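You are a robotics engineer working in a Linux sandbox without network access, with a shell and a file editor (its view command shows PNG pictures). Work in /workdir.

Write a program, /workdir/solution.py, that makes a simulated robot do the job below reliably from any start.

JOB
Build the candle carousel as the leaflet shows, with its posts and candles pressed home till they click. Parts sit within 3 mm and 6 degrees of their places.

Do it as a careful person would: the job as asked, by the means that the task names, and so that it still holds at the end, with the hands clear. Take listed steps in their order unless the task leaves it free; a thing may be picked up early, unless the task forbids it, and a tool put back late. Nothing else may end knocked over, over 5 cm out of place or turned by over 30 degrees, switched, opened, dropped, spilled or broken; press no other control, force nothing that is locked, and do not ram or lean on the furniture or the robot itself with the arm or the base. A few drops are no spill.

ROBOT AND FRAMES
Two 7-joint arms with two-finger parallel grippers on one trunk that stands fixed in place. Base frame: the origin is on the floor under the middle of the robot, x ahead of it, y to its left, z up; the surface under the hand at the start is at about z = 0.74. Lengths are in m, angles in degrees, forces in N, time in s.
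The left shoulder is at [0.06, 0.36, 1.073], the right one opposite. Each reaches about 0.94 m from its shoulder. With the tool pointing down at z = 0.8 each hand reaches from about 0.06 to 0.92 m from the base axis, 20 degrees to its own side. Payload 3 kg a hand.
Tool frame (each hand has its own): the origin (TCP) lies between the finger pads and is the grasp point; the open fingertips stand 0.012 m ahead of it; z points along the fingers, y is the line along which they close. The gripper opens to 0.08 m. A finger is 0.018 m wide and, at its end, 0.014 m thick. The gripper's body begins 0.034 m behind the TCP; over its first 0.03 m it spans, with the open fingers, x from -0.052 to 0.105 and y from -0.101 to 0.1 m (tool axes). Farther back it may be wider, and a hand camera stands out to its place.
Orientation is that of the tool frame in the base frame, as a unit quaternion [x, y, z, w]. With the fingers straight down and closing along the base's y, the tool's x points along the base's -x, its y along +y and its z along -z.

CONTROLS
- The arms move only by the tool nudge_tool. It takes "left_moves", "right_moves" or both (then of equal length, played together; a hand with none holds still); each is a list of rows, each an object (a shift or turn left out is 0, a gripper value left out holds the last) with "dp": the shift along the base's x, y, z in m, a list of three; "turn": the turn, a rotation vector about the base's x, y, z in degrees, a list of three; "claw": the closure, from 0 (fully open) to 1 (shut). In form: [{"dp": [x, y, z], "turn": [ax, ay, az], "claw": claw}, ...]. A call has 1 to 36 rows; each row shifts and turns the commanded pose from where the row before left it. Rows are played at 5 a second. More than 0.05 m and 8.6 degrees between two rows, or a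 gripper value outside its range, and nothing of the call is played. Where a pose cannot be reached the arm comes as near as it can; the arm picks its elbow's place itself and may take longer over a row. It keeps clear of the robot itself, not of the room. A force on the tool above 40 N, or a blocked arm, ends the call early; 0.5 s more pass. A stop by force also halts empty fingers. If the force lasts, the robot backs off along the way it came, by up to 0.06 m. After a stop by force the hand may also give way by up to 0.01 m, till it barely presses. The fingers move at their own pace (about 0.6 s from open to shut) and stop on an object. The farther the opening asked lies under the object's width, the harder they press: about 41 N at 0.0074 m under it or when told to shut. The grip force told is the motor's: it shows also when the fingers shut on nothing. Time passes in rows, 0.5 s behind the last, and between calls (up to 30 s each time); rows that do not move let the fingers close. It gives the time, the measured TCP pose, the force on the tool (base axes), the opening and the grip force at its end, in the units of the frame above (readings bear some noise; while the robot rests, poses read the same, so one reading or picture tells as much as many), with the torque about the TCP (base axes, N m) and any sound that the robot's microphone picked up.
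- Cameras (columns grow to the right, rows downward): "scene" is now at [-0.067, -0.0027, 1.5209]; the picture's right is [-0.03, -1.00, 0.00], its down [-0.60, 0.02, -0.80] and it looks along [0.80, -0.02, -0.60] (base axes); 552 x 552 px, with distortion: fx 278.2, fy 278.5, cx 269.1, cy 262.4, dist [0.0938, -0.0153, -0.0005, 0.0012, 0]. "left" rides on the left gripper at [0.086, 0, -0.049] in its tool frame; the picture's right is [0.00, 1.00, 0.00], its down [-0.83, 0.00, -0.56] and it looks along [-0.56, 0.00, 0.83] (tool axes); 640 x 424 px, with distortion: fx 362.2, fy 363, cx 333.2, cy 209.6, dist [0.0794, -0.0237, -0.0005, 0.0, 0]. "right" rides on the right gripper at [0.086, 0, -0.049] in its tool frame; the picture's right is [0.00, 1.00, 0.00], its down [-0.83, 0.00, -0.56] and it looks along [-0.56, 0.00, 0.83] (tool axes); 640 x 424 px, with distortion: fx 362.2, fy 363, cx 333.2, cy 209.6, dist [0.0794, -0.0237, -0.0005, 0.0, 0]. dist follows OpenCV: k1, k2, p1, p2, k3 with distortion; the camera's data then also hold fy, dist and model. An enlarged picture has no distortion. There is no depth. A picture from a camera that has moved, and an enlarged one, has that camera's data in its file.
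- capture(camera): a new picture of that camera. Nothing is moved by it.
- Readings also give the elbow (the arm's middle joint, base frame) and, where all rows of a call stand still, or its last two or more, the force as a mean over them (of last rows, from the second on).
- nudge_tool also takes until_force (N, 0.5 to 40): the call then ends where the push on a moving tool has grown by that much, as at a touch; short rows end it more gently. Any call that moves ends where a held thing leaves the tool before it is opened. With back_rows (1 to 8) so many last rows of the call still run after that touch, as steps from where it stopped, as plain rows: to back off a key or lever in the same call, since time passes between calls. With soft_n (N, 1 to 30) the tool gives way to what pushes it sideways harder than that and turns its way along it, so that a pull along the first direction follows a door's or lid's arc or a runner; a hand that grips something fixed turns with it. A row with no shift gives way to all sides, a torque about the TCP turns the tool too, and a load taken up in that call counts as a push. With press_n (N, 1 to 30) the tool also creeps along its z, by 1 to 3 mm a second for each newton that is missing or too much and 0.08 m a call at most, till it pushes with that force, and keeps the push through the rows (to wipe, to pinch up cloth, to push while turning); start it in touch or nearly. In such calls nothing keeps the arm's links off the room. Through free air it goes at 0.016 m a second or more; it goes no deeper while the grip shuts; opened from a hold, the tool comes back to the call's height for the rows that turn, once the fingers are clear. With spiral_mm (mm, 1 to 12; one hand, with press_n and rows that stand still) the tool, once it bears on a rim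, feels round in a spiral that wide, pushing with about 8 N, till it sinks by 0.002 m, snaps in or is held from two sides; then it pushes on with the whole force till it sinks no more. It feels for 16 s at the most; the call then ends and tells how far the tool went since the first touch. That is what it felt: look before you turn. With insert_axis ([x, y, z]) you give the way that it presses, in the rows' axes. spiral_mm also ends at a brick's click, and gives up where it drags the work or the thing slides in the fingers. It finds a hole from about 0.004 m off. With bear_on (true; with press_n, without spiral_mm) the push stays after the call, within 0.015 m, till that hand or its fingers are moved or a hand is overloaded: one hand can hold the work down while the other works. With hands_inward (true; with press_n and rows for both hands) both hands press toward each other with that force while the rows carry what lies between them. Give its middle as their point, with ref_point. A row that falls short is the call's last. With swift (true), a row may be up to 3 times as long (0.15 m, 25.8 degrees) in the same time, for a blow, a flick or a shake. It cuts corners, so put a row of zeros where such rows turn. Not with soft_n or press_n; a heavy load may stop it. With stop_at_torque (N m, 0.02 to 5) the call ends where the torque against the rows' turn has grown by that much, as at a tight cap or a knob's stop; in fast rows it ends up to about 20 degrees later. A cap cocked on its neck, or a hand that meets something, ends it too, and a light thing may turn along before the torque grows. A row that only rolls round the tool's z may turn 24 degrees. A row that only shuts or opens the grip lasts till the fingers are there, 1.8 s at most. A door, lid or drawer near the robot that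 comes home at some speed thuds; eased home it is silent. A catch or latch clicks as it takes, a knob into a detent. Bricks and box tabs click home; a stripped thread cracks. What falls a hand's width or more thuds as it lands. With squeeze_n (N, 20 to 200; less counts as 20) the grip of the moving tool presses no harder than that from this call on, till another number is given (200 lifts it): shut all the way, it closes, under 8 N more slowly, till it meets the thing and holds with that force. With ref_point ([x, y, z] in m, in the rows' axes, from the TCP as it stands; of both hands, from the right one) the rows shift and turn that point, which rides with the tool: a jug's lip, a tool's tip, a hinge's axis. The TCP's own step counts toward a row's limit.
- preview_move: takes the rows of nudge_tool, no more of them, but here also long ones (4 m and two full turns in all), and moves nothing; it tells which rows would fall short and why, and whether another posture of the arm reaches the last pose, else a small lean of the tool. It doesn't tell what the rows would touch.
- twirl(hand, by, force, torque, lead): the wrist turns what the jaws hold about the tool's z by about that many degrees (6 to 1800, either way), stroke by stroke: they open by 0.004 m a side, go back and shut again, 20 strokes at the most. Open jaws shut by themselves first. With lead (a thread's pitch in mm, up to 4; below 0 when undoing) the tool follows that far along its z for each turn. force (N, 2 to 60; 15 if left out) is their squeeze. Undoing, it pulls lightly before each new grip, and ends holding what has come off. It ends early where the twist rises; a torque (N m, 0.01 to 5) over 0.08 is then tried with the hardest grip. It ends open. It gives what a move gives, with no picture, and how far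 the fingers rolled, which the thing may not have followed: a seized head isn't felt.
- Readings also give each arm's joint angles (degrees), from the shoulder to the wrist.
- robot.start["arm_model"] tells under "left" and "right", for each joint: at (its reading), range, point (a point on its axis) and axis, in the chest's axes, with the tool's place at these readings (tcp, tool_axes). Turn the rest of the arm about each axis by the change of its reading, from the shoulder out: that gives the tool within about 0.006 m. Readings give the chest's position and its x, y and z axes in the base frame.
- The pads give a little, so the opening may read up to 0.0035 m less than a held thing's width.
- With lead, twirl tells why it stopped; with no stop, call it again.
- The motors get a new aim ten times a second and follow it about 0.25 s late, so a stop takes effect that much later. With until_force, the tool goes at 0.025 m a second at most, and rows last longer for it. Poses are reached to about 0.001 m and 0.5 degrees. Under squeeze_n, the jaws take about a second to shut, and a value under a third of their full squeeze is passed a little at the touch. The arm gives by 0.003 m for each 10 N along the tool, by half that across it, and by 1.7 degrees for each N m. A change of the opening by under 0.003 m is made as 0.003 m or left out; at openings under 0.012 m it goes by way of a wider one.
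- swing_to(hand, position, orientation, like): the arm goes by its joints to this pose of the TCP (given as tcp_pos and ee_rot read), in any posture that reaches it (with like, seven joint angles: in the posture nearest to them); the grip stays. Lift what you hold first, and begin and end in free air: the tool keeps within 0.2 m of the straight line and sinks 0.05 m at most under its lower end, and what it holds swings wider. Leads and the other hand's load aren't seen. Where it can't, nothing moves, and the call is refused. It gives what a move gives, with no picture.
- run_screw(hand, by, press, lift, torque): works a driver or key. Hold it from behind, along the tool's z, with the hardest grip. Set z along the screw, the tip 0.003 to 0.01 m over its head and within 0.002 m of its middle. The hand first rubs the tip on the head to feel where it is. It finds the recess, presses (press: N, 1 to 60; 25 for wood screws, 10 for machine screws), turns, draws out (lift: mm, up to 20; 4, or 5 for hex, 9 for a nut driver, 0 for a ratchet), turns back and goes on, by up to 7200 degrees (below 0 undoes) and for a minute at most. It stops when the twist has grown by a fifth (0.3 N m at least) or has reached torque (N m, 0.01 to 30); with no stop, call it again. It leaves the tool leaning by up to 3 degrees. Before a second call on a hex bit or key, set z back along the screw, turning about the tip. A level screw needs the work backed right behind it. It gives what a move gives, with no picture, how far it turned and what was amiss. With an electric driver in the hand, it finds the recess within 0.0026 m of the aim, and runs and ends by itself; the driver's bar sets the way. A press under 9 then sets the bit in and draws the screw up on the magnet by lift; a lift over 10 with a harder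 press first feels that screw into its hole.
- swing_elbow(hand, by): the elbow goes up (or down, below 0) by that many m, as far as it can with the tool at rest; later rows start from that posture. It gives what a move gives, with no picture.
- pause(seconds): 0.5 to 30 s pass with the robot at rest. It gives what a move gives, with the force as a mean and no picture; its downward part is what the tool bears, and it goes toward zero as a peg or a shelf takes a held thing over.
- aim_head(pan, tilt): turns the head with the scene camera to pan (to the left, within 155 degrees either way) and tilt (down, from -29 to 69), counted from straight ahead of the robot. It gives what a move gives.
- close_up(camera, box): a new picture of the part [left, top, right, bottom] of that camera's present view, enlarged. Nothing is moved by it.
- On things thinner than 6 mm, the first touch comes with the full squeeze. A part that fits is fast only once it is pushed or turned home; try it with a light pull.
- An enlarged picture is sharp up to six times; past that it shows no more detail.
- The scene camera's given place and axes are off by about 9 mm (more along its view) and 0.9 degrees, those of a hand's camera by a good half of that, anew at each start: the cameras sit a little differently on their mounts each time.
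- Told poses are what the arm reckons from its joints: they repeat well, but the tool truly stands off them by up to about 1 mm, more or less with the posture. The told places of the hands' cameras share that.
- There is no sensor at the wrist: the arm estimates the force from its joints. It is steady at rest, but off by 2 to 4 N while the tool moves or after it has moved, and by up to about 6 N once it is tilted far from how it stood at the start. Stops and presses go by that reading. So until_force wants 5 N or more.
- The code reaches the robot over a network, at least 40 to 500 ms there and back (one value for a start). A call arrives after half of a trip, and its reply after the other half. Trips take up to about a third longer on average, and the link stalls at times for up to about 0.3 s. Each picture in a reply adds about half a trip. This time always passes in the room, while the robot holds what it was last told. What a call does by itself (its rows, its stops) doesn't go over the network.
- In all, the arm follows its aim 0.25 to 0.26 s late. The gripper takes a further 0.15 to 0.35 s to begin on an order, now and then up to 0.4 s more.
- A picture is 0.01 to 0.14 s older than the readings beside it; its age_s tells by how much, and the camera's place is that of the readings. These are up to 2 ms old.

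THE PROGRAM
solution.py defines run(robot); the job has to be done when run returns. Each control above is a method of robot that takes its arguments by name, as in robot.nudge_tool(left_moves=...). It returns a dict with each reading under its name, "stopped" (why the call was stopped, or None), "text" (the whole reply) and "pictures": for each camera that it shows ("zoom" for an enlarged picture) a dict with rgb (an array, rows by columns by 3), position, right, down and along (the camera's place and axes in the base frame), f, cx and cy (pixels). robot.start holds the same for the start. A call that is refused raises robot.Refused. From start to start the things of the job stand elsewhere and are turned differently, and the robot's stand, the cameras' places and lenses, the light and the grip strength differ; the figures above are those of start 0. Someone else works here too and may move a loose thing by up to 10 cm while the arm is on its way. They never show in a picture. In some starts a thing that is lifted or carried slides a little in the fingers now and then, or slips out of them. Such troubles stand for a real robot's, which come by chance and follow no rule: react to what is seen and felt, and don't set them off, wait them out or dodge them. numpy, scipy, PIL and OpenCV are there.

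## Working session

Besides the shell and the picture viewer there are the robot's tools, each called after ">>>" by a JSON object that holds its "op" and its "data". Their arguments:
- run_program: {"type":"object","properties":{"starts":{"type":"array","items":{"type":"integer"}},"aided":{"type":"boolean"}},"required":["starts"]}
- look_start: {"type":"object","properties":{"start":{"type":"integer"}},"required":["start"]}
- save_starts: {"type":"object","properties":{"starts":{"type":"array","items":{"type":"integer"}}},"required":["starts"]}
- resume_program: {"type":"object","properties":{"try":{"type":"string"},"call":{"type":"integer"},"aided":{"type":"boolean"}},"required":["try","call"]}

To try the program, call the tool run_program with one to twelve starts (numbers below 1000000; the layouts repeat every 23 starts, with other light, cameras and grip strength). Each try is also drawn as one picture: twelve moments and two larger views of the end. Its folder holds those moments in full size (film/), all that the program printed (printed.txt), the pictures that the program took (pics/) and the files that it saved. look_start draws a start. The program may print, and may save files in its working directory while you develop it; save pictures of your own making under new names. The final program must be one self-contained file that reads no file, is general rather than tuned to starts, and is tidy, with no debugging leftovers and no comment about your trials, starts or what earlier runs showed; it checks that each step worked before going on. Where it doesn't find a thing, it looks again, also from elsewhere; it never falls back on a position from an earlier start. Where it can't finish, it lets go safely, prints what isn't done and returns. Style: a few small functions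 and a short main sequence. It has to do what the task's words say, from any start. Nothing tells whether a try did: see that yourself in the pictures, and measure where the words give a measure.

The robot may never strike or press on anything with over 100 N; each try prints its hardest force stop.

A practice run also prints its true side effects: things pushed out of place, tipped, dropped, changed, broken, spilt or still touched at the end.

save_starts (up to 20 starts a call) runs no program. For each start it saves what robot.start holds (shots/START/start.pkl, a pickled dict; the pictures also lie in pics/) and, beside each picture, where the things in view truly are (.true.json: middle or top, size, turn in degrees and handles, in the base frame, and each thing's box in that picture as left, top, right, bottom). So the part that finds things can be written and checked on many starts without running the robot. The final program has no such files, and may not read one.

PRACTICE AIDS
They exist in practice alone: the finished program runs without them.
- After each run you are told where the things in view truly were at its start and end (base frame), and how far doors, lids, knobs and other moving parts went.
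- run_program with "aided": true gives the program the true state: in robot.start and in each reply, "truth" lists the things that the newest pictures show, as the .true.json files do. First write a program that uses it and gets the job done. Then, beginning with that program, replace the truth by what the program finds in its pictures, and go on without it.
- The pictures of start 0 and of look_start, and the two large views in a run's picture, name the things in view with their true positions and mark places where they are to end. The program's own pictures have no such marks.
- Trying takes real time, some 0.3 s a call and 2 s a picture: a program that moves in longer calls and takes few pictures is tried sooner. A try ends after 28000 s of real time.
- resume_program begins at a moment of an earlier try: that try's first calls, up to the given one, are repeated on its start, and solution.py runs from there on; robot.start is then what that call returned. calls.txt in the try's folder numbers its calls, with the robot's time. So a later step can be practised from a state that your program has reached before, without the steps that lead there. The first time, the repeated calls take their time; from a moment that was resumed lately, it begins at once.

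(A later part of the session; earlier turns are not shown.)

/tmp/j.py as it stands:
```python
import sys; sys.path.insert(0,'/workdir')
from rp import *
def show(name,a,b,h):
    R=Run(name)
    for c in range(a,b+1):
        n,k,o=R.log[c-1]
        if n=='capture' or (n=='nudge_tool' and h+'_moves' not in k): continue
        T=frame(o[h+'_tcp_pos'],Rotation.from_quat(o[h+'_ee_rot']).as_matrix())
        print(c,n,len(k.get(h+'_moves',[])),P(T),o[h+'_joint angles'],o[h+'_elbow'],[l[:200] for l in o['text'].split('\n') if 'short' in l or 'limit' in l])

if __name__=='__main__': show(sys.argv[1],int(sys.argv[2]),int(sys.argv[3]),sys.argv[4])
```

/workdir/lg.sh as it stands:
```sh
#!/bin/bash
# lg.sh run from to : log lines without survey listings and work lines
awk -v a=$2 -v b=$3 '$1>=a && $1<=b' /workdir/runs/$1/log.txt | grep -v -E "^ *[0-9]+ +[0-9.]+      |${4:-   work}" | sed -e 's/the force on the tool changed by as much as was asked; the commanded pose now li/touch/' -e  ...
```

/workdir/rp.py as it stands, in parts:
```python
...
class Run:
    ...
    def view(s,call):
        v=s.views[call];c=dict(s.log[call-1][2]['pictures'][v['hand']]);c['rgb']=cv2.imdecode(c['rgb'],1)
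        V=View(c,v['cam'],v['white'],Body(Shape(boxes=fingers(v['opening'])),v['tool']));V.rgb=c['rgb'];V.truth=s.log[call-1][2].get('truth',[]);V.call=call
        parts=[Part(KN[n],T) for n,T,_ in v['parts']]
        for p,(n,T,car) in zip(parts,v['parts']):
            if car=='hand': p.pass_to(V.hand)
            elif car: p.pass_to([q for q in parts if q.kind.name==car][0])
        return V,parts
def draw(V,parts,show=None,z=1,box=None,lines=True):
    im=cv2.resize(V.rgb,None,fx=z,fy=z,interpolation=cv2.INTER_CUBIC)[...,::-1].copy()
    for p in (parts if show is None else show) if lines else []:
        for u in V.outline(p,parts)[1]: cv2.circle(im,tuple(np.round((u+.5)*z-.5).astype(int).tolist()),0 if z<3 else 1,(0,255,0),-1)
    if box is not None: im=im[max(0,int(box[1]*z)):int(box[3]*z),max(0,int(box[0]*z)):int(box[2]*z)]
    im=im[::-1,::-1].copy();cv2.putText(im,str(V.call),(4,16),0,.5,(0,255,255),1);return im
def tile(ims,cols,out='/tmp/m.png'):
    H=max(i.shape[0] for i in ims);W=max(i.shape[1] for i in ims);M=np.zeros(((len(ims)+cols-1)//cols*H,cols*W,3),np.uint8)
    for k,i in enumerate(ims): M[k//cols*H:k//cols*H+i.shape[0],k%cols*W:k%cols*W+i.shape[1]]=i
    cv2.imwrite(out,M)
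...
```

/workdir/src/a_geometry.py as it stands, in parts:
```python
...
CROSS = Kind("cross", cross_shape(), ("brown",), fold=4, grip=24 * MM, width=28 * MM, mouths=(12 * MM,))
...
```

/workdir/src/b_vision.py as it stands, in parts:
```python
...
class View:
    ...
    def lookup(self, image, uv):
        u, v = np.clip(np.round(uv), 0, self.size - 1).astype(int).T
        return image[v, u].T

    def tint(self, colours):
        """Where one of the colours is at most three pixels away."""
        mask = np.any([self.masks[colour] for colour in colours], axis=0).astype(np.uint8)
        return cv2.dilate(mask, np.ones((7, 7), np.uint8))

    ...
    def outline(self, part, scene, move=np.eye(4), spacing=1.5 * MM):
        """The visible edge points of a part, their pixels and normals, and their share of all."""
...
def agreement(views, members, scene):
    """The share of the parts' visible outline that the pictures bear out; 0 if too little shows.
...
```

>>> {"op": "run_program", "data": {"starts": [23,28,29,30,31,34,47,48,49,50], "aided": true}}

```text
start 23: the program ran to its end; ended at 796 s after 519 calls; force stops 0; side effects: none; picture: runs/028_start23/film.png
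truly, at the start (base frame, m): carousel base middle [0.657, 0.024, 0.758], turned 178.0 degrees; carousel turntable middle [0.665, 0.208, 0.761], turned -90.0 degrees; wooden snowman middle [0.565, 0.39, 0.773], turned -90.0 degrees; wooden fir middle [0.755, 0.207, 0.773], turned 174.0 degrees; wooden fir middle [0.599, 0.311, 0.773], turned 51.0 degrees; top cross middle [0.69, 0.35, 0.758], turned -90.0 degrees; brass spindle middle [0.578, 0.192, 0.821], turned -90.0 degrees; vane wheel middle [0.763, -0.315, 0.769], turned 12.0 degrees; turned post middle [0.815, 0.38, 0.804], turned -90.0 degrees; turned post middle [0.815, 0.32, 0.804], turned -90.0 degrees; turned post middle [0.815, 0.26, 0.804], turned -90.0 degrees; turned post middle [0.815, 0.2, 0.804], turned -90.0 degrees; slim candle middle [0.565, -0.17, 0.781], turned -90.0 degrees; slim candle middle [0.565, -0.23, 0.781], turned -90.0 degrees; slim candle middle [0.565, -0.29, 0.781], turned -90.0 degrees; slim candle middle [0.565, -0.35, 0.781], turned -90.0 degrees
truly, at the end (base frame, m): carousel base middle [0.607, 0.025, 0.758], turned 178.0 degrees; carousel turntable middle [0.607, 0.024, 0.779], turned -65.0 degrees; wooden snowman middle [0.61, 0.055, 0.797], turned 177.0 degrees; wooden fir middle [0.632, 0.007, 0.797], turned 110.0 degrees; wooden fir middle [0.579, 0.012, 0.797], turned 121.0 degrees; top cross middle [0.607, 0.024, 0.877], turned -92.0 degrees; vane wheel middle [0.607, 0.024, 0.931], turned 43.0 degrees; turned post middle [0.652, -0.024, 0.819], turned -137.0 degrees; turned post middle [0.559, -0.02, 0.819], turned 178.0 degrees; turned post middle [0.563, 0.073, 0.819], turned -167.0 degrees; turned post middle [0.656, 0.069, 0.819], turned 162.0 degrees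; slim candle middle [0.693, 0.021, 0.798], turned -169.0 degrees; slim candle middle [0.611, 0.111, 0.798], turned -137.0 degrees; slim candle middle [0.604, -0.061, 0.798], turned -126.0 degrees; slim candle middle [0.522, 0.028, 0.798], turned 144.0 degrees
The carousel is built.

start 28: the program ran to its end; ended at 1079 s after 589 calls; force stops 0; side effects: none; picture: runs/028_start28/film.png
truly, at the start (base frame, m): carousel base middle [0.67, 0.065, 0.758], turned -90.0 degrees; carousel turntable middle [0.627, 0.252, 0.761], turned -86.0 degrees; wooden snowman middle [0.558, 0.394, 0.773], turned -90.0 degrees; wooden fir middle [0.725, 0.443, 0.773], turned 88.0 degrees; wooden fir middle [0.523, 0.303, 0.773], turned -86.0 degrees; top cross middle [0.642, 0.395, 0.758], turned -86.0 degrees; brass spindle middle [0.541, 0.23, 0.821], turned -86.0 degrees; vane wheel middle [0.673, -0.175, 0.769], turned 78.0 degrees; turned post middle [0.765, 0.434, 0.804], turned -86.0 degrees; turned post middle [0.769, 0.374, 0.804], turned -86.0 degrees; turned post middle [0.773, 0.315, 0.804], turned -86.0 degrees; turned post middle [0.777, 0.255, 0.804], turned -86.0 degrees; slim candle middle [0.501, -0.137, 0.781], turned -85.0 degrees; slim candle middle [0.506, -0.197, 0.781], turned -85.0 degrees; slim candle middle [0.512, -0.256, 0.781], turned -85.0 degrees; slim candle middle [0.517, -0.316, 0.781], turned -85.0 degrees
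truly, at the end (base frame, m): carousel base middle [0.601, 0.066, 0.758], turned -91.0 degrees; carousel turntable middle [0.601, 0.066, 0.779], turned -121.0 degrees; wooden snowman middle [0.628, 0.08, 0.797], turned 122.0 degrees; wooden fir middle [0.575, 0.082, 0.797], turned -48.0 degrees; wooden fir middle [0.6, 0.035, 0.797], turned -58.0 degrees; top cross middle [0.601, 0.066, 0.877], turned -91.0 degrees; vane wheel middle [0.601, 0.066, 0.931], turned 104.0 degrees; turned post middle [0.647, 0.019, 0.819], turned -101.0 degrees; turned post middle [0.554, 0.02, 0.819], turned -102.0 degrees; turned post middle [0.555, 0.113, 0.819], turned -146.0 degrees; turned post middle [0.649, 0.112, 0.819], turned -147.0 degrees; slim candle middle [0.687, 0.065, 0.798], turned -146.0 degrees; slim candle middle [0.602, 0.152, 0.798], turned -73.0 degrees; slim candle middle [0.6, -0.02, 0.798], turned -123.0 degrees; slim candle middle [0.515, 0.067, 0.798], turned 154.0 degrees
Trying again: the left hand was stopped on its way.
The carousel is built.

start 29: the program ran to its end; ended at 882 s after 562 calls; force stops 0; side effects: none; picture: runs/028_start29/film.png
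truly, at the start (base frame, m): carousel base middle [0.737, -0.002, 0.758], turned -86.0 degrees; carousel turntable middle [0.724, 0.2, 0.761], turned -86.0 degrees; wooden snowman middle [0.638, 0.357, 0.773], turned -46.0 degrees; wooden fir middle [0.615, 0.313, 0.773], turned -86.0 degrees; wooden fir middle [0.803, 0.195, 0.773], turned 84.0 degrees; top cross middle [0.75, 0.362, 0.758], turned -133.0 degrees; brass spindle middle [0.638, 0.178, 0.821], turned -86.0 degrees; vane wheel middle [0.73, -0.267, 0.769], turned -87.0 degrees; turned post middle [0.861, 0.383, 0.804], turned -86.0 degrees; turned post middle [0.865, 0.323, 0.804], turned -86.0 degrees; turned post middle [0.87, 0.263, 0.804], turned -86.0 degrees; turned post middle [0.874, 0.203, 0.804], turned -86.0 degrees; slim candle middle [0.591, -0.185, 0.781], turned -89.0 degrees; slim candle middle [0.592, -0.245, 0.781], turned -89.0 degrees; slim candle middle [0.592, -0.305, 0.781], turned -89.0 degrees; slim candle middle [0.593, -0.365, 0.781], turned -89.0 degrees
truly, at the end (base frame, m): carousel base middle [0.661, -0.003, 0.758], turned -87.0 degrees; carousel turntable middle [0.662, -0.003, 0.779], turned -40.0 degrees; wooden snowman middle [0.642, -0.026, 0.797], turned -132.0 degrees; wooden fir middle [0.692, -0.009, 0.797], turned 25.0 degrees; wooden fir middle [0.651, 0.026, 0.797], turned -15.0 degrees; top cross middle [0.661, -0.002, 0.877], turned -177.0 degrees; brass spindle middle [0.662, -0.003, 0.851], turned -113.0 degrees; vane wheel middle [0.662, -0.002, 0.931], turned -72.0 degrees; turned post middle [0.711, -0.047, 0.819], turned -128.0 degrees; turned post middle [0.617, -0.052, 0.819], turned 172.0 degrees; turned post middle [0.612, 0.041, 0.819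], turned 172.0 degrees; turned post middle [0.705, 0.046, 0.819], turned -174.0 degrees; slim candle middle [0.747, 0.002, 0.798], turned 36.0 degrees; slim candle middle [0.657, 0.083, 0.798], turned -128.0 degrees; slim candle middle [0.666, -0.089, 0.798], turned -117.0 degrees; slim candle middle [0.576, -0.008, 0.798], turned 170.0 degrees
Trying again: the left hand was stopped on its way.
The carousel is built.

start 30: the program ran to its end; ended at 1122 s after 586 calls; force stops 0; side effects: none; picture: runs/028_start30/film.png
truly, at the start (base frame, m): carousel base middle [0.709, 0.001, 0.758], turned -80.0 degrees; carousel turntable middle [0.663, 0.232, 0.761], turned -169.0 degrees; wooden snowman middle [0.567, 0.395, 0.773], turned -144.0 degrees; wooden fir middle [0.536, 0.337, 0.773], turned -90.0 degrees; wooden fir middle [0.536, 0.275, 0.773], turned -90.0 degrees; top cross middle [0.661, 0.359, 0.758], turned -90.0 degrees; brass spindle middle [0.549, 0.201, 0.821], turned -90.0 degrees; vane wheel middle [0.639, -0.306, 0.769], turned -98.0 degrees; turned post middle [0.786, 0.39, 0.804], turned -90.0 degrees; turned post middle [0.786, 0.33, 0.804], turned -90.0 degrees; turned post middle [0.786, 0.27, 0.804], turned -90.0 degrees; turned post middle [0.787, 0.21, 0.804], turned -90.0 degrees; slim candle middle [0.503, -0.195, 0.781], turned -90.0 degrees; slim candle middle [0.503, -0.255, 0.781], turned -90.0 degrees; slim candle middle [0.503, -0.315, 0.781], turned -90.0 degrees; slim candle middle [0.502, -0.375, 0.781], turned -90.0 degrees
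truly, at the end (base frame, m): carousel base middle [0.602, -0.01, 0.758], turned -87.0 degrees; carousel turntable middle [0.602, -0.01, 0.779], turned 122.0 degrees; wooden snowman middle [0.628, 0.007, 0.797], turned 76.0 degrees; wooden fir middle [0.603, -0.04, 0.797], turned 153.0 degrees; wooden fir middle [0.575, 0.005, 0.797], turned -41.0 degrees; top cross middle [0.602, -0.009, 0.877], turned -87.0 degrees; vane wheel middle [0.602, -0.008, 0.931], turned -57.0 degrees; turned post middle [0.558, -0.059, 0.819], turned -161.0 degrees; turned post middle [0.553, 0.034, 0.819], turned -100.0 degrees; turned post middle [0.646, 0.04, 0.819], turned -174.0 degrees; slim candle middle [0.688, -0.005, 0.798], turned -42.0 degrees; slim candle middle [0.597, 0.076, 0.798], turned -121.0 degrees; slim candle middle [0.607, -0.096, 0.798], turned -98.0 degrees; slim candle middle [0.516, -0.015, 0.798], turned 150.0 degrees
Trying again: the cross is not seen in the fingers.
The carousel is built.

start 31: the program ran to its end; ended at 919 s after 562 calls; force stops 0; side effects: none; picture: runs/028_start31/film.png
truly, at the start (base frame, m): carousel base middle [0.782, 0.058, 0.758], turned -90.0 degrees; carousel turntable middle [0.712, 0.24, 0.761], turned 96.0 degrees; wooden snowman middle [0.657, 0.364, 0.773], turned -113.0 degrees; wooden fir middle [0.806, 0.275, 0.773], turned -26.0 degrees; wooden fir middle [0.798, 0.222, 0.773], turned 12.0 degrees; top cross middle [0.751, 0.367, 0.758], turned -89.0 degrees; brass spindle middle [0.633, 0.229, 0.821], turned -86.0 degrees; vane wheel middle [0.811, -0.201, 0.769], turned 59.0 degrees; turned post middle [0.857, 0.432, 0.804], turned -86.0 degrees; turned post middle [0.861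, 0.372, 0.804], turned -86.0 degrees; turned post middle [0.865, 0.312, 0.804], turned -86.0 degrees; turned post middle [0.869, 0.253, 0.804], turned -86.0 degrees; slim candle middle [0.605, -0.126, 0.781], turned -89.0 degrees; slim candle middle [0.607, -0.186, 0.781], turned -89.0 degrees; slim candle middle [0.608, -0.246, 0.781], turned -89.0 degrees; slim candle middle [0.61, -0.306, 0.781], turned -89.0 degrees
truly, at the end (base frame, m): carousel base middle [0.661, 0.057, 0.758], turned -90.0 degrees; carousel turntable middle [0.66, 0.057, 0.779], turned 121.0 degrees; wooden snowman middle [0.661, 0.026, 0.797], turned -172.0 degrees; wooden fir middle [0.633, 0.072, 0.797], turned -86.0 degrees; wooden fir middle [0.687, 0.073, 0.797], turned -31.0 degrees; top cross middle [0.661, 0.056, 0.877], turned -90.0 degrees; vane wheel middle [0.662, 0.058, 0.931], turned 91.0 degrees; turned post middle [0.614, 0.01, 0.819], turned -161.0 degrees; turned post middle [0.708, 0.01, 0.819], turned -161.0 degrees; turned post middle [0.614, 0.103, 0.819], turned -176.0 degrees; turned post middle [0.708, 0.104, 0.819], turned -178.0 degrees; slim candle middle [0.747, 0.057, 0.798], turned 169.0 degrees; slim candle middle [0.661, 0.143, 0.798], turned -133.0 degrees; slim candle middle [0.661, -0.029, 0.798], turned -120.0 degrees; slim candle middle [0.575, 0.057, 0.798], turned 168.0 degrees
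Trying again: the fingers met something on their way to the turntable.
The carousel is built.

start 34: the program ran to its end; ended at 822 s after 529 calls; force stops 0; side effects: none; picture: runs/028_start34/film.png
truly, at the start (base frame, m): carousel base middle [0.723, 0.034, 0.758], turned -89.0 degrees; carousel turntable middle [0.733, 0.211, 0.761], turned 172.0 degrees; wooden snowman middle [0.651, 0.377, 0.773], turned 172.0 degrees; wooden fir middle [0.82, 0.185, 0.773], turned 94.0 degrees; wooden fir middle [0.67, 0.304, 0.773], turned 126.0 degrees; top cross middle [0.767, 0.37, 0.758], turned -93.0 degrees; brass spindle middle [0.628, 0.192, 0.821], turned -90.0 degrees; vane wheel middle [0.752, -0.2, 0.769], turned -1.0 degrees; turned post middle [0.865, 0.38, 0.804], turned -90.0 degrees; turned post middle [0.865, 0.32, 0.804], turned -90.0 degrees; turned post middle [0.865, 0.26, 0.804], turned -90.0 degrees; turned post middle [0.865, 0.2, 0.804], turned -90.0 degrees; slim candle middle [0.603, -0.148, 0.781], turned -89.0 degrees; slim candle middle [0.604, -0.208, 0.781], turned -89.0 degrees; slim candle middle [0.605, -0.268, 0.781], turned -89.0 degrees; slim candle middle [0.606, -0.328, 0.781], turned -89.0 degrees
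truly, at the end (base frame, m): carousel base middle [0.668, 0.028, 0.758], turned -89.0 degrees; carousel turntable middle [0.668, 0.027, 0.779], turned 135.0 degrees; wooden snowman middle [0.689, 0.05, 0.797], turned 84.0 degrees; wooden fir middle [0.638, 0.035, 0.797], turned -97.0 degrees; wooden fir middle [0.676, -0.002, 0.797], turned 157.0 degrees; top cross middle [0.668, 0.028, 0.877], turned -89.0 degrees; vane wheel middle [0.668, 0.027, 0.931], turned -28.0 degrees; turned post middle [0.622, -0.02, 0.819], turned -161.0 degrees; turned post middle [0.715, -0.019, 0.819], turned -163.0 degrees; turned post middle [0.62, 0.074, 0.819], turned -177.0 degrees; turned post middle [0.714, 0.075, 0.819], turned 180.0 degrees; slim candle middle [0.754, 0.029, 0.798], turned 170.0 degrees; slim candle middle [0.666, 0.113, 0.798], turned -100.0 degrees; slim candle middle [0.669, -0.058, 0.798], turned -122.0 degrees; slim candle middle [0.582, 0.026, 0.798], turned 170.0 degrees
The carousel is built.

start 47: the program ran to its end; ended at 1123 s after 667 calls; force stops 2, the hardest at 40 N; side effects: none; picture: runs/028_start47/film.png
truly, at the start (base frame, m): carousel base middle [0.77, 0.015, 0.758], turned -90.0 degrees; carousel turntable middle [0.733, 0.202, 0.761], turned -7.0 degrees; wooden snowman middle [0.705, 0.286, 0.773], turned -149.0 degrees; wooden fir middle [0.811, 0.331, 0.773], turned -89.0 degrees; wooden fir middle [0.825, 0.388, 0.773], turned 71.0 degrees; top cross middle [0.721, 0.384, 0.758], turned 93.0 degrees; brass spindle middle [0.628, 0.192, 0.821], turned -90.0 degrees; vane wheel middle [0.783, -0.233, 0.769], turned -61.0 degrees; turned post middle [0.865, 0.38, 0.804], turned -90.0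 degrees; turned post middle [0.865, 0.32, 0.804], turned -90.0 degrees; turned post middle [0.865, 0.26, 0.804], turned -90.0 degrees; turned post middle [0.865, 0.2, 0.804], turned -90.0 degrees; slim candle middle [0.615, -0.17, 0.781], turned -90.0 degrees; slim candle middle [0.615, -0.23, 0.781], turned -90.0 degrees; slim candle middle [0.615, -0.29, 0.781], turned -90.0 degrees; slim candle middle [0.615, -0.35, 0.781], turned -90.0 degrees
truly, at the end (base frame, m): carousel base middle [0.661, 0.015, 0.758], turned -89.0 degrees; carousel turntable middle [0.661, 0.014, 0.779], turned -74.0 degrees; wooden snowman middle [0.668, 0.044, 0.797], turned -179.0 degrees; wooden fir middle [0.683, -0.007, 0.797], turned -118.0 degrees; wooden fir middle [0.631, 0.006, 0.797], turned -32.0 degrees; top cross middle [0.661, 0.014, 0.877], turned 91.0 degrees; vane wheel middle [0.661, 0.013, 0.931], turned -92.0 degrees; turned post middle [0.707, 0.062, 0.819], turned 0.0 degrees; turned post middle [0.615, -0.033, 0.819], turned -163.0 degrees; turned post middle [0.614, 0.061, 0.819], turned 164.0 degrees; slim candle middle [0.747, 0.016, 0.798], turned 33.0 degrees; slim candle middle [0.66, 0.101, 0.798], turned -122.0 degrees; slim candle middle [0.662, -0.071, 0.798], turned -86.0 degrees; slim candle middle [0.575, 0.014, 0.798], turned 167.0 degrees
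Trying again: the left hand was stopped on its way.
Trying again: the candle is not seen in the fingers.
The carousel is built.

start 48: the program ran to its end; ended at 834 s after 545 calls; force stops 1, the hardest at 40 N; side effects: none; picture: runs/028_start48/film.png
truly, at the start (base frame, m): carousel base middle [0.72, -0.035, 0.758], turned -90.0 degrees; carousel turntable middle [0.679, 0.157, 0.761], turned 36.0 degrees; wooden snowman middle [0.599, 0.34, 0.773], turned -114.0 degrees; wooden fir middle [0.578, 0.278, 0.773], turned 1.0 degrees; wooden fir middle [0.585, 0.179, 0.773], turned 90.0 degrees; top cross middle [0.703, 0.325, 0.758], turned 9.0 degrees; brass spindle middle [0.578, 0.142, 0.821], turned -90.0 degrees; vane wheel middle [0.736, -0.283, 0.769], turned -167.0 degrees; turned post middle [0.815, 0.33, 0.804], turned -90.0 degrees; turned post middle [0.815, 0.27, 0.804], turned -90.0 degrees; turned post middle [0.815, 0.21, 0.804], turned -90.0 degrees; turned post middle [0.815, 0.15, 0.804], turned -90.0 degrees; slim candle middle [0.557, -0.219, 0.781], turned -91.0 degrees; slim candle middle [0.555, -0.278, 0.781], turned -91.0 degrees; slim candle middle [0.554, -0.338, 0.781], turned -91.0 degrees; slim candle middle [0.553, -0.398, 0.781], turned -91.0 degrees
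truly, at the end (base frame, m): carousel base middle [0.609, -0.035, 0.758], turned -90.0 degrees; carousel turntable middle [0.609, -0.035, 0.779], turned 75.0 degrees; wooden snowman middle [0.601, -0.006, 0.797], turned -158.0 degrees; wooden fir middle [0.639, -0.043, 0.797], turned 46.0 degrees; wooden fir middle [0.587, -0.057, 0.797], turned -90.0 degrees; top cross middle [0.609, -0.035, 0.877], turned 0.0 degrees; vane wheel middle [0.609, -0.035, 0.931], turned -179.0 degrees; turned post middle [0.656, -0.081, 0.819], turned -89.0 degrees; turned post middle [0.563, -0.082, 0.819], turned -179.0 degrees; turned post middle [0.562, 0.012, 0.819], turned 165.0 degrees; turned post middle [0.656, 0.012, 0.819], turned 164.0 degrees; slim candle middle [0.609, 0.051, 0.798], turned -123.0 degrees; slim candle middle [0.61, -0.121, 0.798], turned -122.0 degrees; slim candle middle [0.695, -0.034, 0.798], turned -34.0 degrees; slim candle middle [0.523, -0.035, 0.798], turned 169.0 degrees
The carousel is built.

start 49: the program ran to its end; ended at 789 s after 521 calls; force stops 0; side effects: none; picture: runs/028_start49/film.png
truly, at the start (base frame, m): carousel base middle [0.659, -0.042, 0.758], turned -90.0 degrees; carousel turntable middle [0.615, 0.158, 0.761], turned -90.0 degrees; wooden snowman middle [0.71, 0.344, 0.773], turned 167.0 degrees; wooden fir middle [0.515, 0.278, 0.773], turned -90.0 degrees; wooden fir middle [0.527, 0.193, 0.773], turned 109.0 degrees; top cross middle [0.615, 0.316, 0.758], turned 79.0 degrees; brass spindle middle [0.528, 0.142, 0.821], turned -90.0 degrees; vane wheel middle [0.705, -0.284, 0.769], turned -170.0 degrees; turned post middle [0.765, 0.33, 0.804], turned -90.0 degrees; turned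 post middle [0.765, 0.27, 0.804], turned -90.0 degrees; turned post middle [0.765, 0.21, 0.804], turned -90.0 degrees; turned post middle [0.765, 0.15, 0.804], turned -90.0 degrees; slim candle middle [0.508, -0.212, 0.781], turned -91.0 degrees; slim candle middle [0.506, -0.272, 0.781], turned -91.0 degrees; slim candle middle [0.505, -0.332, 0.781], turned -91.0 degrees; slim candle middle [0.503, -0.392, 0.781], turned -91.0 degrees
truly, at the end (base frame, m): carousel base middle [0.6, -0.039, 0.758], turned -91.0 degrees; carousel turntable middle [0.6, -0.039, 0.779], turned -47.0 degrees; wooden snowman middle [0.593, -0.009, 0.797], turned 133.0 degrees; wooden fir middle [0.629, -0.048, 0.797], turned -76.0 degrees; wooden fir middle [0.577, -0.059, 0.797], turned -72.0 degrees; top cross middle [0.601, -0.039, 0.877], turned -1.0 degrees; brass spindle middle [0.6, -0.038, 0.851], turned -106.0 degrees; vane wheel middle [0.6, -0.039, 0.931], turned -151.0 degrees; turned post middle [0.646, -0.086, 0.819], turned -121.0 degrees; turned post middle [0.553, -0.085, 0.819], turned -166.0 degrees; turned post middle [0.648, 0.007, 0.819], turned -92.0 degrees; turned post middle [0.554, 0.009, 0.819], turned -93.0 degrees; slim candle middle [0.514, -0.038, 0.798], turned -3.0 degrees; slim candle middle [0.602, 0.047, 0.798], turned -125.0 degrees; slim candle middle [0.599, -0.125, 0.798], turned -106.0 degrees; slim candle middle [0.686, -0.04, 0.798], turned -34.0 degrees
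The carousel is built.

start 50: the program ran to its end; ended at 1053 s after 547 calls; force stops 0; side effects: none; picture: runs/028_start50/film.png
truly, at the start (base frame, m): carousel base middle [0.69, 0.114, 0.758], turned -89.0 degrees; carousel turntable middle [0.696, 0.298, 0.761], turned -20.0 degrees; wooden snowman middle [0.534, 0.487, 0.773], turned -89.0 degrees; wooden fir middle [0.555, 0.444, 0.773], turned -126.0 degrees; wooden fir middle [0.551, 0.385, 0.773], turned 88.0 degrees; top cross middle [0.66, 0.449, 0.758], turned -89.0 degrees; brass spindle middle [0.549, 0.289, 0.821], turned -89.0 degrees; vane wheel middle [0.688, -0.204, 0.769], turned 86.0 degrees; turned post middle [0.784, 0.48, 0.804], turned -89.0 degrees; turned post middle [0.785, 0.42, 0.804], turned -89.0 degrees; turned post middle [0.786, 0.36, 0.804], turned -89.0 degrees; turned post middle [0.786, 0.3, 0.804], turned -89.0 degrees; slim candle middle [0.495, -0.07, 0.781], turned -87.0 degrees; slim candle middle [0.498, -0.13, 0.781], turned -87.0 degrees; slim candle middle [0.501, -0.19, 0.781], turned -87.0 degrees; slim candle middle [0.503, -0.25, 0.781], turned -87.0 degrees
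truly, at the end (base frame, m): carousel base middle [0.599, 0.112, 0.758], turned -91.0 degrees; carousel turntable middle [0.599, 0.112, 0.779], turned -90.0 degrees; wooden snowman middle [0.568, 0.112, 0.797], turned -105.0 degrees; wooden fir middle [0.614, 0.085, 0.797], turned -127.0 degrees; wooden fir middle [0.614, 0.139, 0.797], turned -79.0 degrees; top cross middle [0.599, 0.113, 0.877], turned -91.0 degrees; vane wheel middle [0.599, 0.114, 0.931], turned 152.0 degrees; turned post middle [0.553, 0.16, 0.819], turned -88.0 degrees; turned post middle [0.551, 0.066, 0.819], turned -150.0 degrees; turned post middle [0.645, 0.065, 0.819], turned -105.0 degrees; turned post middle [0.646, 0.158, 0.819], turned -165.0 degrees; slim candle middle [0.685, 0.111, 0.798], turned -131.0 degrees; slim candle middle [0.513, 0.114, 0.798], turned 139.0 degrees; slim candle middle [0.6, 0.198, 0.798], turned -76.0 degrees; slim candle middle [0.598, 0.026, 0.798], turned -132.0 degrees
The carousel is built.
```

```bash
cd /workdir; python ev.py 028_start{23,28,29,30,31,34,47,48,49,50} 2>&1 | cut -c1-230; grep -h -E "above|40 N|blocked" runs/028_start4[78]/log.txt | cut -c1-230
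```

```text
== 028_start23
390 ** SLID slim candle [-0.2 2.3 -0.1] tilt 0->1 z 820 w 13.8
519 END cpu 153
== 028_start28
109 ** FELL carousel turntable [ 0.9 0.8 -116.1] now [629. 252. 761.] tilt 0
109 TROUBLE in put the left hand was stopped on its way
452 inserted False [-0. 0. 10.7] lean 0.3 spin 0
496 inserted False [-0.7 -0.2 9.2] lean 0.2 spin 0
534 inserted False [-0.5 0.2 9.3] lean 0.1 spin -0
544 ** SLID slim candle [ 1.8 -0.4 -1.8] tilt 0->4 z 799 w 13.8
548 ** SLID slim candle [-1.6 -0.3 -1.5] tilt 4->1 z 798 w 13.8
589 END cpu 179
== 028_start29
115 ** SLID carousel turntable [-0.4 -0.3 5. ] tilt 0->0 z 931 w 20.6
165 ** SLID wooden fir [0.9 0.3 2.5] tilt 0->4 z 811 w 19.4
218 inserted False [ 1. -0.5 12.2] lean 0.2 spin 0
417 ** FELL slim candle [ -0.1 0.5 -96.3] now [ 592. -244. 781.] tilt 0
417 TROUBLE in put the left hand was stopped on its way
562 END cpu 152
== 028_start30
273 ** SLID turned post [ 0.4 -0.3 6.6] tilt 0->0 z 940 w 16.0
340 TROUBLE in inspect the cross is not seen in the fingers
586 END cpu 167
== 028_start31
113 ** MOVED carousel turntable [-18. 9. 0.] now [694. 249. 761.] tilt 0
114 ** MOVED carousel turntable [-9. 4. 0.] now [685. 253. 761.] tilt 0
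114 TROUBLE in fetch the fingers met something on their way to the turntable
460 inserted False [-0. 0.4 9.9] lean 0.1 spin -0
562 END cpu 170
== 028_start34
474 inserted False [-0.6 0.6 9.7] lean 0.1 spin 0
529 END cpu 154
== 028_start47
213 ** FELL turned post [ 6.2 63. -182.8] now [691. 146. 764.] tilt 99
213 TROUBLE in put the left hand was stopped on its way
324 DETOUR True left post tool to [604. 363.8 756.2] lean 160.0 spin 30
335 ** SLID turned post [0.2 0.1 1.5] tilt 99->88 z 936 w 14.7
337 ** FELL turned post [ 0.3 -0.2 -4.4] now [604. 365. 755.] tilt 92
374 ** SLID turned post [ 0. -0.1 0.3] tilt 92->40 z 972 w 14.7
385 ** SLID turned post [-0.2 0.1 -0.3] tilt 40->1 z 962 w 14.7
435 ** SLID brass spindle [-0.3 -0.3 -0. ] tilt 5->0 z 989 w 15.0
558 -> stopped in row 1 (right hand): the force on the tool passed its limit at 40 N (the readings are from after the [] [0.6155, -0.2896, 0.8019] [-0.1, 1.1, -0.9] 0.0138
559 ** FELL slim candle [ -0.4 0. -155.7] now [ 615. -290. 781.] tilt 0
570 TROUBLE in inspect the candle is not seen in the fingers
580 -> stopped in row 2 (right hand): the force on the tool passed its limit at 40 N (the readings are from after the [] [0.6163, -0.2909, 0.8043] [0.4, 1.6, 0.0] 0.0138
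645 ** SLID vane wheel [ 0.3 -0.1 2.5] tilt 0->0 z 957 w 22.7
667 END cpu 249
== 028_start48
341 -> stopped in row 1 (left hand): the force on the tool passed its limit at 40 N (the readings are from after the [] [0.6104, -0.0349, 0.8889] [0.2, 0.9, 0.5] 0.0266
440 inserted False [ 0. 0.1 10.1] lean 0.3 spin 0
545 END cpu 162
== 028_start49
521 END cpu 148
== 028_start50
394 inserted False [ 0.7 -0. 11. ] lean 0.1 spin 0
428 ** SLID slim candle [-0.1 0. -0.5] tilt 0->10 z 1081 w 13.9
431 ** SLID slim candle [-0.2 0. -0.1] tilt 10->0 z 938 w 13.9
469 inserted False [ 1.3 0.7 11.5] lean 0.3 spin 0
526 ** SLID vane wheel [-0. -0. 3.1] tilt 0->0 z 970 w 22.9
547 END cpu 151
 558  937.5    -> stopped in row 1 (right hand): the force on the tool passed its limit at 40 N (the readings are from after the [] [0.6155, -0.2896, 0.8019] [-0.1, 1.1, -0.9] 0.0138
 580  982.4    -> stopped in row 2 (right hand): the force on the tool passed its limit at 40 N (the readings are from after the [] [0.6163, -0.2909, 0.8043] [0.4, 1.6, 0.0] 0.0138
 341  529.4    -> stopped in row 1 (left hand): the force on the tool passed its limit at 40 N (the readings are from after the  [] [0.6104, -0.0349, 0.8889] [0.2, 0.9, 0.5] 0.0266
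```

```bash
cd /workdir && ./lg.sh 028_start47 548 610 "   work|aligned True" | cut -c1-200; python /tmp/j.py 028_start47 550 582 right | cut -c1-200; echo; ./lg.sh 028_start48 325 350 "   work"; python /tmp/j.py 028_start48 336 344 left | cut -c1-200; echo; ./lg.sh 028_start30 315 400 "   work"
```

```text
 550 925.3 CHOOSE True right candle [ 615.3 -290.3 745.7] lean 0.0 spin 0 | tool [ 615.3 -290.3 801.7] lean 170.0 spin 105 | to [662.3 -71.5 819.3] lean 170.1 spin 91 
 555 931.9 rest candle moved [-0.2 0.8 -0. ] lean 0.0 0.59 vs truth [0.1 0.6 2.7]
 558 937.5 -> row 1 (right hand): the force on the tool passed its limit at 40 N (the readings are from after the [] [0.6155, -0.2896, 0.8019] [-0.1, 1.1, -0.9] 0.0138
 558 937.5 fetched [ 615.1 -289.4 745.7] lean 0.0 spin 0 vs truth [0.1 0.6 2.7] w 13.8 local [ 9.5 0.2 55.4] lean 170.0 spin 105
 562 943.9 held [ 9.5 0.2 55.4] lean 170.0 spin 105 0.00 w 13.4 vs truth [-84.6 -87.5 141.3] 0.8s
 570 956.6 TROUBLE in inspect the candle is not seen in the fingers
 570 956.6 TROUBLE in put the candle is not seen in the fingers
 570 956.6 TROUBLE in build_in the candle is not seen in the fingers
 580 982.4 -> row 2 (right hand): the force on the tool passed its limit at 40 N (the readings are from after the [] [0.6163, -0.2909, 0.8043] [0.4, 1.6, 0.0] 0.0138
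 606 1022.7 survey 4 views 2s
 606 1022.7 base at [660. 14.8 739.9] lean 0.1 spin 1
 607 1022.7 CHOOSE True right candle [ 615.4 -290. 746.5] lean 0.0 spin -0 | tool [ 615.4 -290. 802.5] lean 170.0 spin 105 | to [661.1 -71.4 818.7] lean 169.9 spin 91 

 329 513.0 rest cross moved [-1. -0.5 0.6] lean 0.1 0.87 vs truth [ 1. 0.4 -0. ]
 332 517.9 fetched [704. 325.4 746. ] lean 0.1 spin 54 vs truth [ 1. 0.4 -0. ] w 26.6 local [-0.3 0.2 23.6] lean 179.7 spin -120
 336 523.1 held [-0.4 -0. 23.5] lean 179.8 spin -120 0.85 w 26.6 vs truth [ 0.5 -0.9 0.4] 0.4s
 339 526.6 held [-0.4 -0. 23.6] lean 179.8 spin -120 0.85 w 26.6 vs truth [ 0.5 -0.8 0.3] 0.4s
 339 526.6 aligned True [-0.3 0.1 20. ] lean 0.1 spin -0 | tool [610.5 -35.5 908.9] lean 179.6 spin -75
 341 529.4 -> row 1 (left hand): the force on the tool passed its limit at 40 N (the readings are from after the [] [0.6104, -0.0349, 0.8889] [0.2, 0.9, 0.5] 0.0266
 341 529.4 inserted True [-0. 0.4 0. ] lean 0.3 spin 0
 345 532.3 rest cross moved [-0.3 0.2 0.2] lean 0.1 0.85 vs truth [ 0.7 -0.1 0.3]
 345 532.3 DONE cross left: 0
 346 532.3 CHOOSE True left spindle [577.4 140.1 745.6] lean 2.5 spin 0 | tool [581.9 143.5 875.5] lean 177.5 spin -60 | to [611. -35.4 906.1] lean 179.9 spin -105 
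337 nudge_tool 2 [610.7 -35.  908.9] lean 179.6 spin -75 [30.9, 32.9, 5.6, 96.2, -4.0, 51.4, -36.7] [0.2629, 0.2301, 1.2939] []
338 nudge_tool 2 [610.5 -35.5 908.9] lean 179.6 spin -75 [30.9, 33.0, 5.6, 96.2, -4.0, 51.4, -36.7] [0.262, 0.229, 1.293] []
340 nudge_tool 1 [611.6 -35.6 906.6] lean 179.6 spin -75 [30.9, 33.3, 5.6, 96.0, -4.0, 51.3, -36.7] [0.264, 0.229, 1.292] []
341 nudge_tool 1 [610.4 -34.9 888.9] lean 179.9 spin -74 [30.9, 34.5, 5.5, 97.0, -4.2, 48.6, -36.3] [0.2681, 0.2271, 1.287] ['stopped in row 1 (left hand): the force on the tool passed its limit at 40
342 nudge_tool 1 [610.3 -35.  888.8] lean 179.9 spin -74 [30.9, 34.5, 5.5, 97.0, -4.2, 48.6, -36.3] [0.2681, 0.2271, 1.287] []
343 nudge_tool 2 [610.6 -34.2 948.6] lean 179.9 spin -74 [30.4, 29.5, 6.1, 95.6, -3.7, 55.0, -36.6] [0.2509, 0.238, 1.3078] []
344 nudge_tool 2 [610.5 -34.5 948.6] lean 179.9 spin -74 [30.4, 29.5, 6.1, 95.6, -3.7, 55.0, -36.6] [0.2509, 0.238, 1.3078] []

 315 602.6 -> ['heard: snap'] [0.6476, 0.04, 0.8484] [-5.1, 3.3, 22.3] 0.0158
 316 603.7 pressed True
 318 606.5 DONE post left: 0
 319 606.5 CHOOSE True left cross [662. 358.9 745.8] lean 0.1 spin 45 | tool [661.9 358.9 769.8] lean 179.9 spin -60 | to [602.2 -9.7 889.4] lean 179.9 spin -57 
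 325 619.2 rest cross moved [-0.9 0.2 0.5] lean 0.1 0.90 vs truth [0. 0.1 0.2]
 328 625.4 fetched [661. 359.1 746.2] lean 0.1 spin 45 vs truth [0. 0.1 0.2] w 27.0 local [ 0.2 -0.3 24.1] lean 179.6 spin -105
 332 631.7 held [ 0.2 -0.3 24.1] lean 179.6 spin -105 0.15 w 27.0 vs truth [ 0.2 -0.5 0.9] 0.9s
 340 645.9 TROUBLE in inspect the cross is not seen in the fingers
 340 645.9 TROUBLE in put the cross is not seen in the fingers
 340 645.9 TROUBLE in build_in the cross is not seen in the fingers
 346 673.4 -> row 6 (left hand): touch [] [0.6622, 0.3589, 0.771] [0.2, 0.5, 1.1] 0.0265
 369 710.1 survey 4 views 2s
 369 710.1 base at [602.4 -9.6 740.3] lean 0.1 spin 3
 374 720.0 CHOOSE True left cross [662.4 359.1 746.4] lean 0.1 spin 54 | tool [662.4 359.1 770.4] lean 179.9 spin -66 | to [602.4 -9.4 889.3] lean 179.9 spin -72 
 379 731.7 rest cross moved [ 0. 0. -0.1] lean 0.1 0.90 vs truth [ 0.4 -0.9 0.3]
 382 737.8 fetched [662.4 359.1 746.3] lean 0.1 spin 54 vs truth [ 0.4 -0.9 0.3] w 26.5 local [-0.2 -0.2 23.5] lean 179.8 spin -120
 386 744.2 held [ 0.4 0.2 23.5] lean 179.8 spin -120 0.80 w 26.5 vs truth [ 0.4 -0.1 -0.3] 0.5s
 389 748.9 held [ 0.2 0.2 23.4] lean 179.8 spin -120 0.82 w 26.5 vs truth [ 0.4 -0.4 0.2] 0.4s
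 389 748.9 aligned True [-0.2 0.4 19.8] lean 0.2 spin 0 | tool [602.2 -9.7 908.6] lean 179.7 spin -71
 391 752.7 inserted True [ 0.4 -0.4 0. ] lean 0.3 spin 0
 395 756.8 rest cross moved [ 0.6 0.1 -0. ] lean 0.0 0.81 vs truth [ 0.4 -0.4 0.5]
 395 756.8 DONE cross left: 0
 396 756.8 CHOOSE True left spindle [547.4 198.3 746.3] lean 3.1 spin 0 | tool [552.5 203.1 876.1] lean 176.9 spin -60 | to [602.8 -9.5 906.5] lean 180.0 spin -102 Traceback (most recent call last):
  File "/tmp/j.py", line 11, in <module>
    if __name__=='__main__': show(sys.argv[1],int(sys.argv[2]),int(sys.argv[3]),sys.argv[4])
                             ~~~~^^^^^^^^^^^^^^^^^^^^^^^^^^^^^^^^^^^^^^^^^^^^^^^^^^^^^^^^^^^
  File "/tmp/j.py", line 8, in show
    T=frame(o[h+'_tcp_pos'],Rotation.from_quat(o[h+'_ee_rot']).as_matrix())
            ~^^^^^^^^^^^^^^
KeyError: 'right_tcp_pos'
```

```bash
cd /workdir && python - <<'EOF'
from rp import *
R=Run('028_start47')
for c in range(556,563):
    n,k,o=R.log[c-1]
    print(c,n,o.get('right_gripper_width'),o.get('right_grasp_force'),o.get('right_contact_force'),o.get('right_tcp_pos'),o.get('stopped'))
R=Run('028_start30');print([c for c in R.views if 320<c<345])
ims=[]
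for c in (332,338,340,386):
    if c in R.views:
        V,parts=R.view(c);p=[p for p in parts if p.kind is CROSS]
        ims.append(draw(V,parts,p));print(c,agreement([V],p,parts),V.outline(p[0],parts)[3],V.lookup(V.tint(CROSS.colours),V.outline(p[0],parts)[1]).mean())
tile(ims,2)
EOF
```

```text
556 nudge_tool 0.0259 0.1 [0.3, 1.9, 0.3] [0.6152, -0.2892, 0.8517] None
557 nudge_tool 0.0259 0.1 [0.2, 1.6, 0.3] [0.6154, -0.2896, 0.8014] None
558 nudge_tool 0.0138 43.6 [-0.1, 1.1, -0.9] [0.6155, -0.2896, 0.8019] stopped in row 1 (right hand): the force on the tool passed its limit at 40 N (the readings are from after the stop); the commanded pose is now the measured one
559 nudge_tool 0.0134 0.0 [0.3, 1.8, -1.0] [0.6159, -0.2896, 0.9576] None
560 nudge_tool 0.0134 0.0 [0.6, 2.0, 0.1] [0.6629, -0.0725, 0.9575] None
561 nudge_tool 0.0134 0.0 [0.5, 1.9, -0.2] [0.6628, -0.0717, 0.9575] None
562 capture None None None None None
[325, 332, 338, 340]
332 0.15469525243290405 0.687037037037037 0.6495956873315364
338 0.16037899570991837 0.6833333333333333 0.7127371273712737
340 0.2320464278645473 1.0 0.6998158379373849
386 0.38583421991122496 0.5827205882352942 0.8927444794952681
```

View /tmp/m.png

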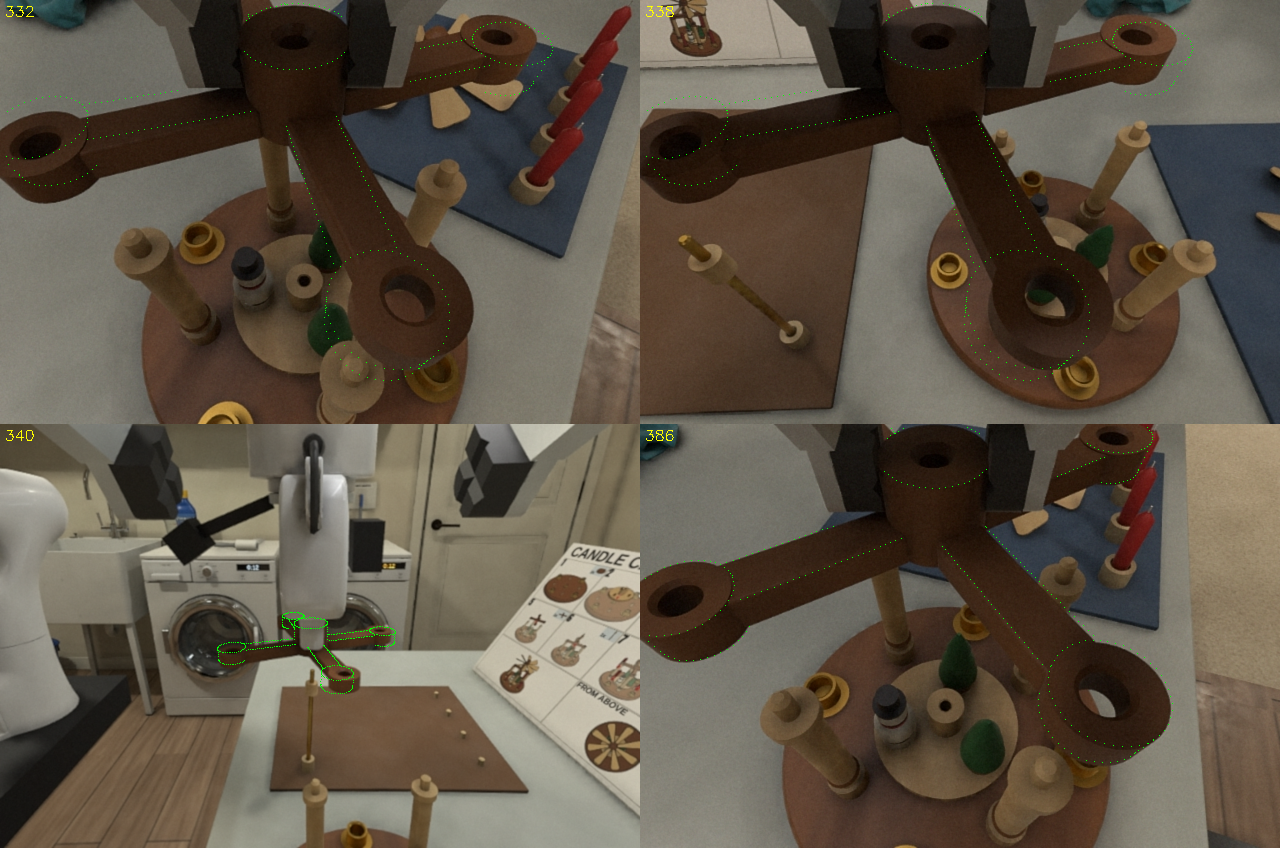

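```bash
cd /workdir; ls; wc -l src/*; cat mk.sh; cat ed.py
```

```text
MR.npy
cal1.py
cal2.py
cal3.py
cal4.py
cal5.py
cal6.py
cal7.py
col.py
dev_seat.py
dev_tail.py
devfit.py
devlib.py
dv.py
ed.py
ev.py
lg.sh
mk.sh
mkres.py
mont.py
p5.npy
p_cal.npy
pics
rp.py
runs
shots
solution.py
src
src_v1
src_v2
src_v3
start0
t_cal0.py
t_cal1.py
t_cal2.py
t_det.py
t_fill.py
t_flip.py
t_grey.py
t_held.py
t_ik.py
t_pl.py
t_plan.py
t_search.py
t_slant.py
t_surv.py
vis.py
  340 src/a_geometry.py
  283 src/b_vision.py
  147 src/c_hand.py
  164 src/d_bench.py
  408 src/e_job.py
 1342 total
#!/bin/bash
cd /workdir; cat src/*.py > solution.py
[ "$1" = dev ] && cat dev_tail.py >> solution.py
[ -n "$2" ] && echo "_DROP.update($2)" >> solution.py
python -m py_compile solution.py && rm -rf __pycache__ && wc -l solution.py
def sub(path, old, new, n=1):
    s=open(path).read()
    assert s.count(old)>=1, (path, old)
    open(path,'w').write(s.replace(old,new) if n==0 else s.replace(old,new,n))
def between(path, a, b, new):
    s=open(path).read(); i=s.index(a); j=s.index(b,i) if b else len(s)
    open(path,'w').write(s[:i]+new+s[j:])
A,B,C,D,E=['/workdir/src/%s.py'%n for n in ('a_geometry','b_vision','c_hand','d_bench','e_job')]
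```

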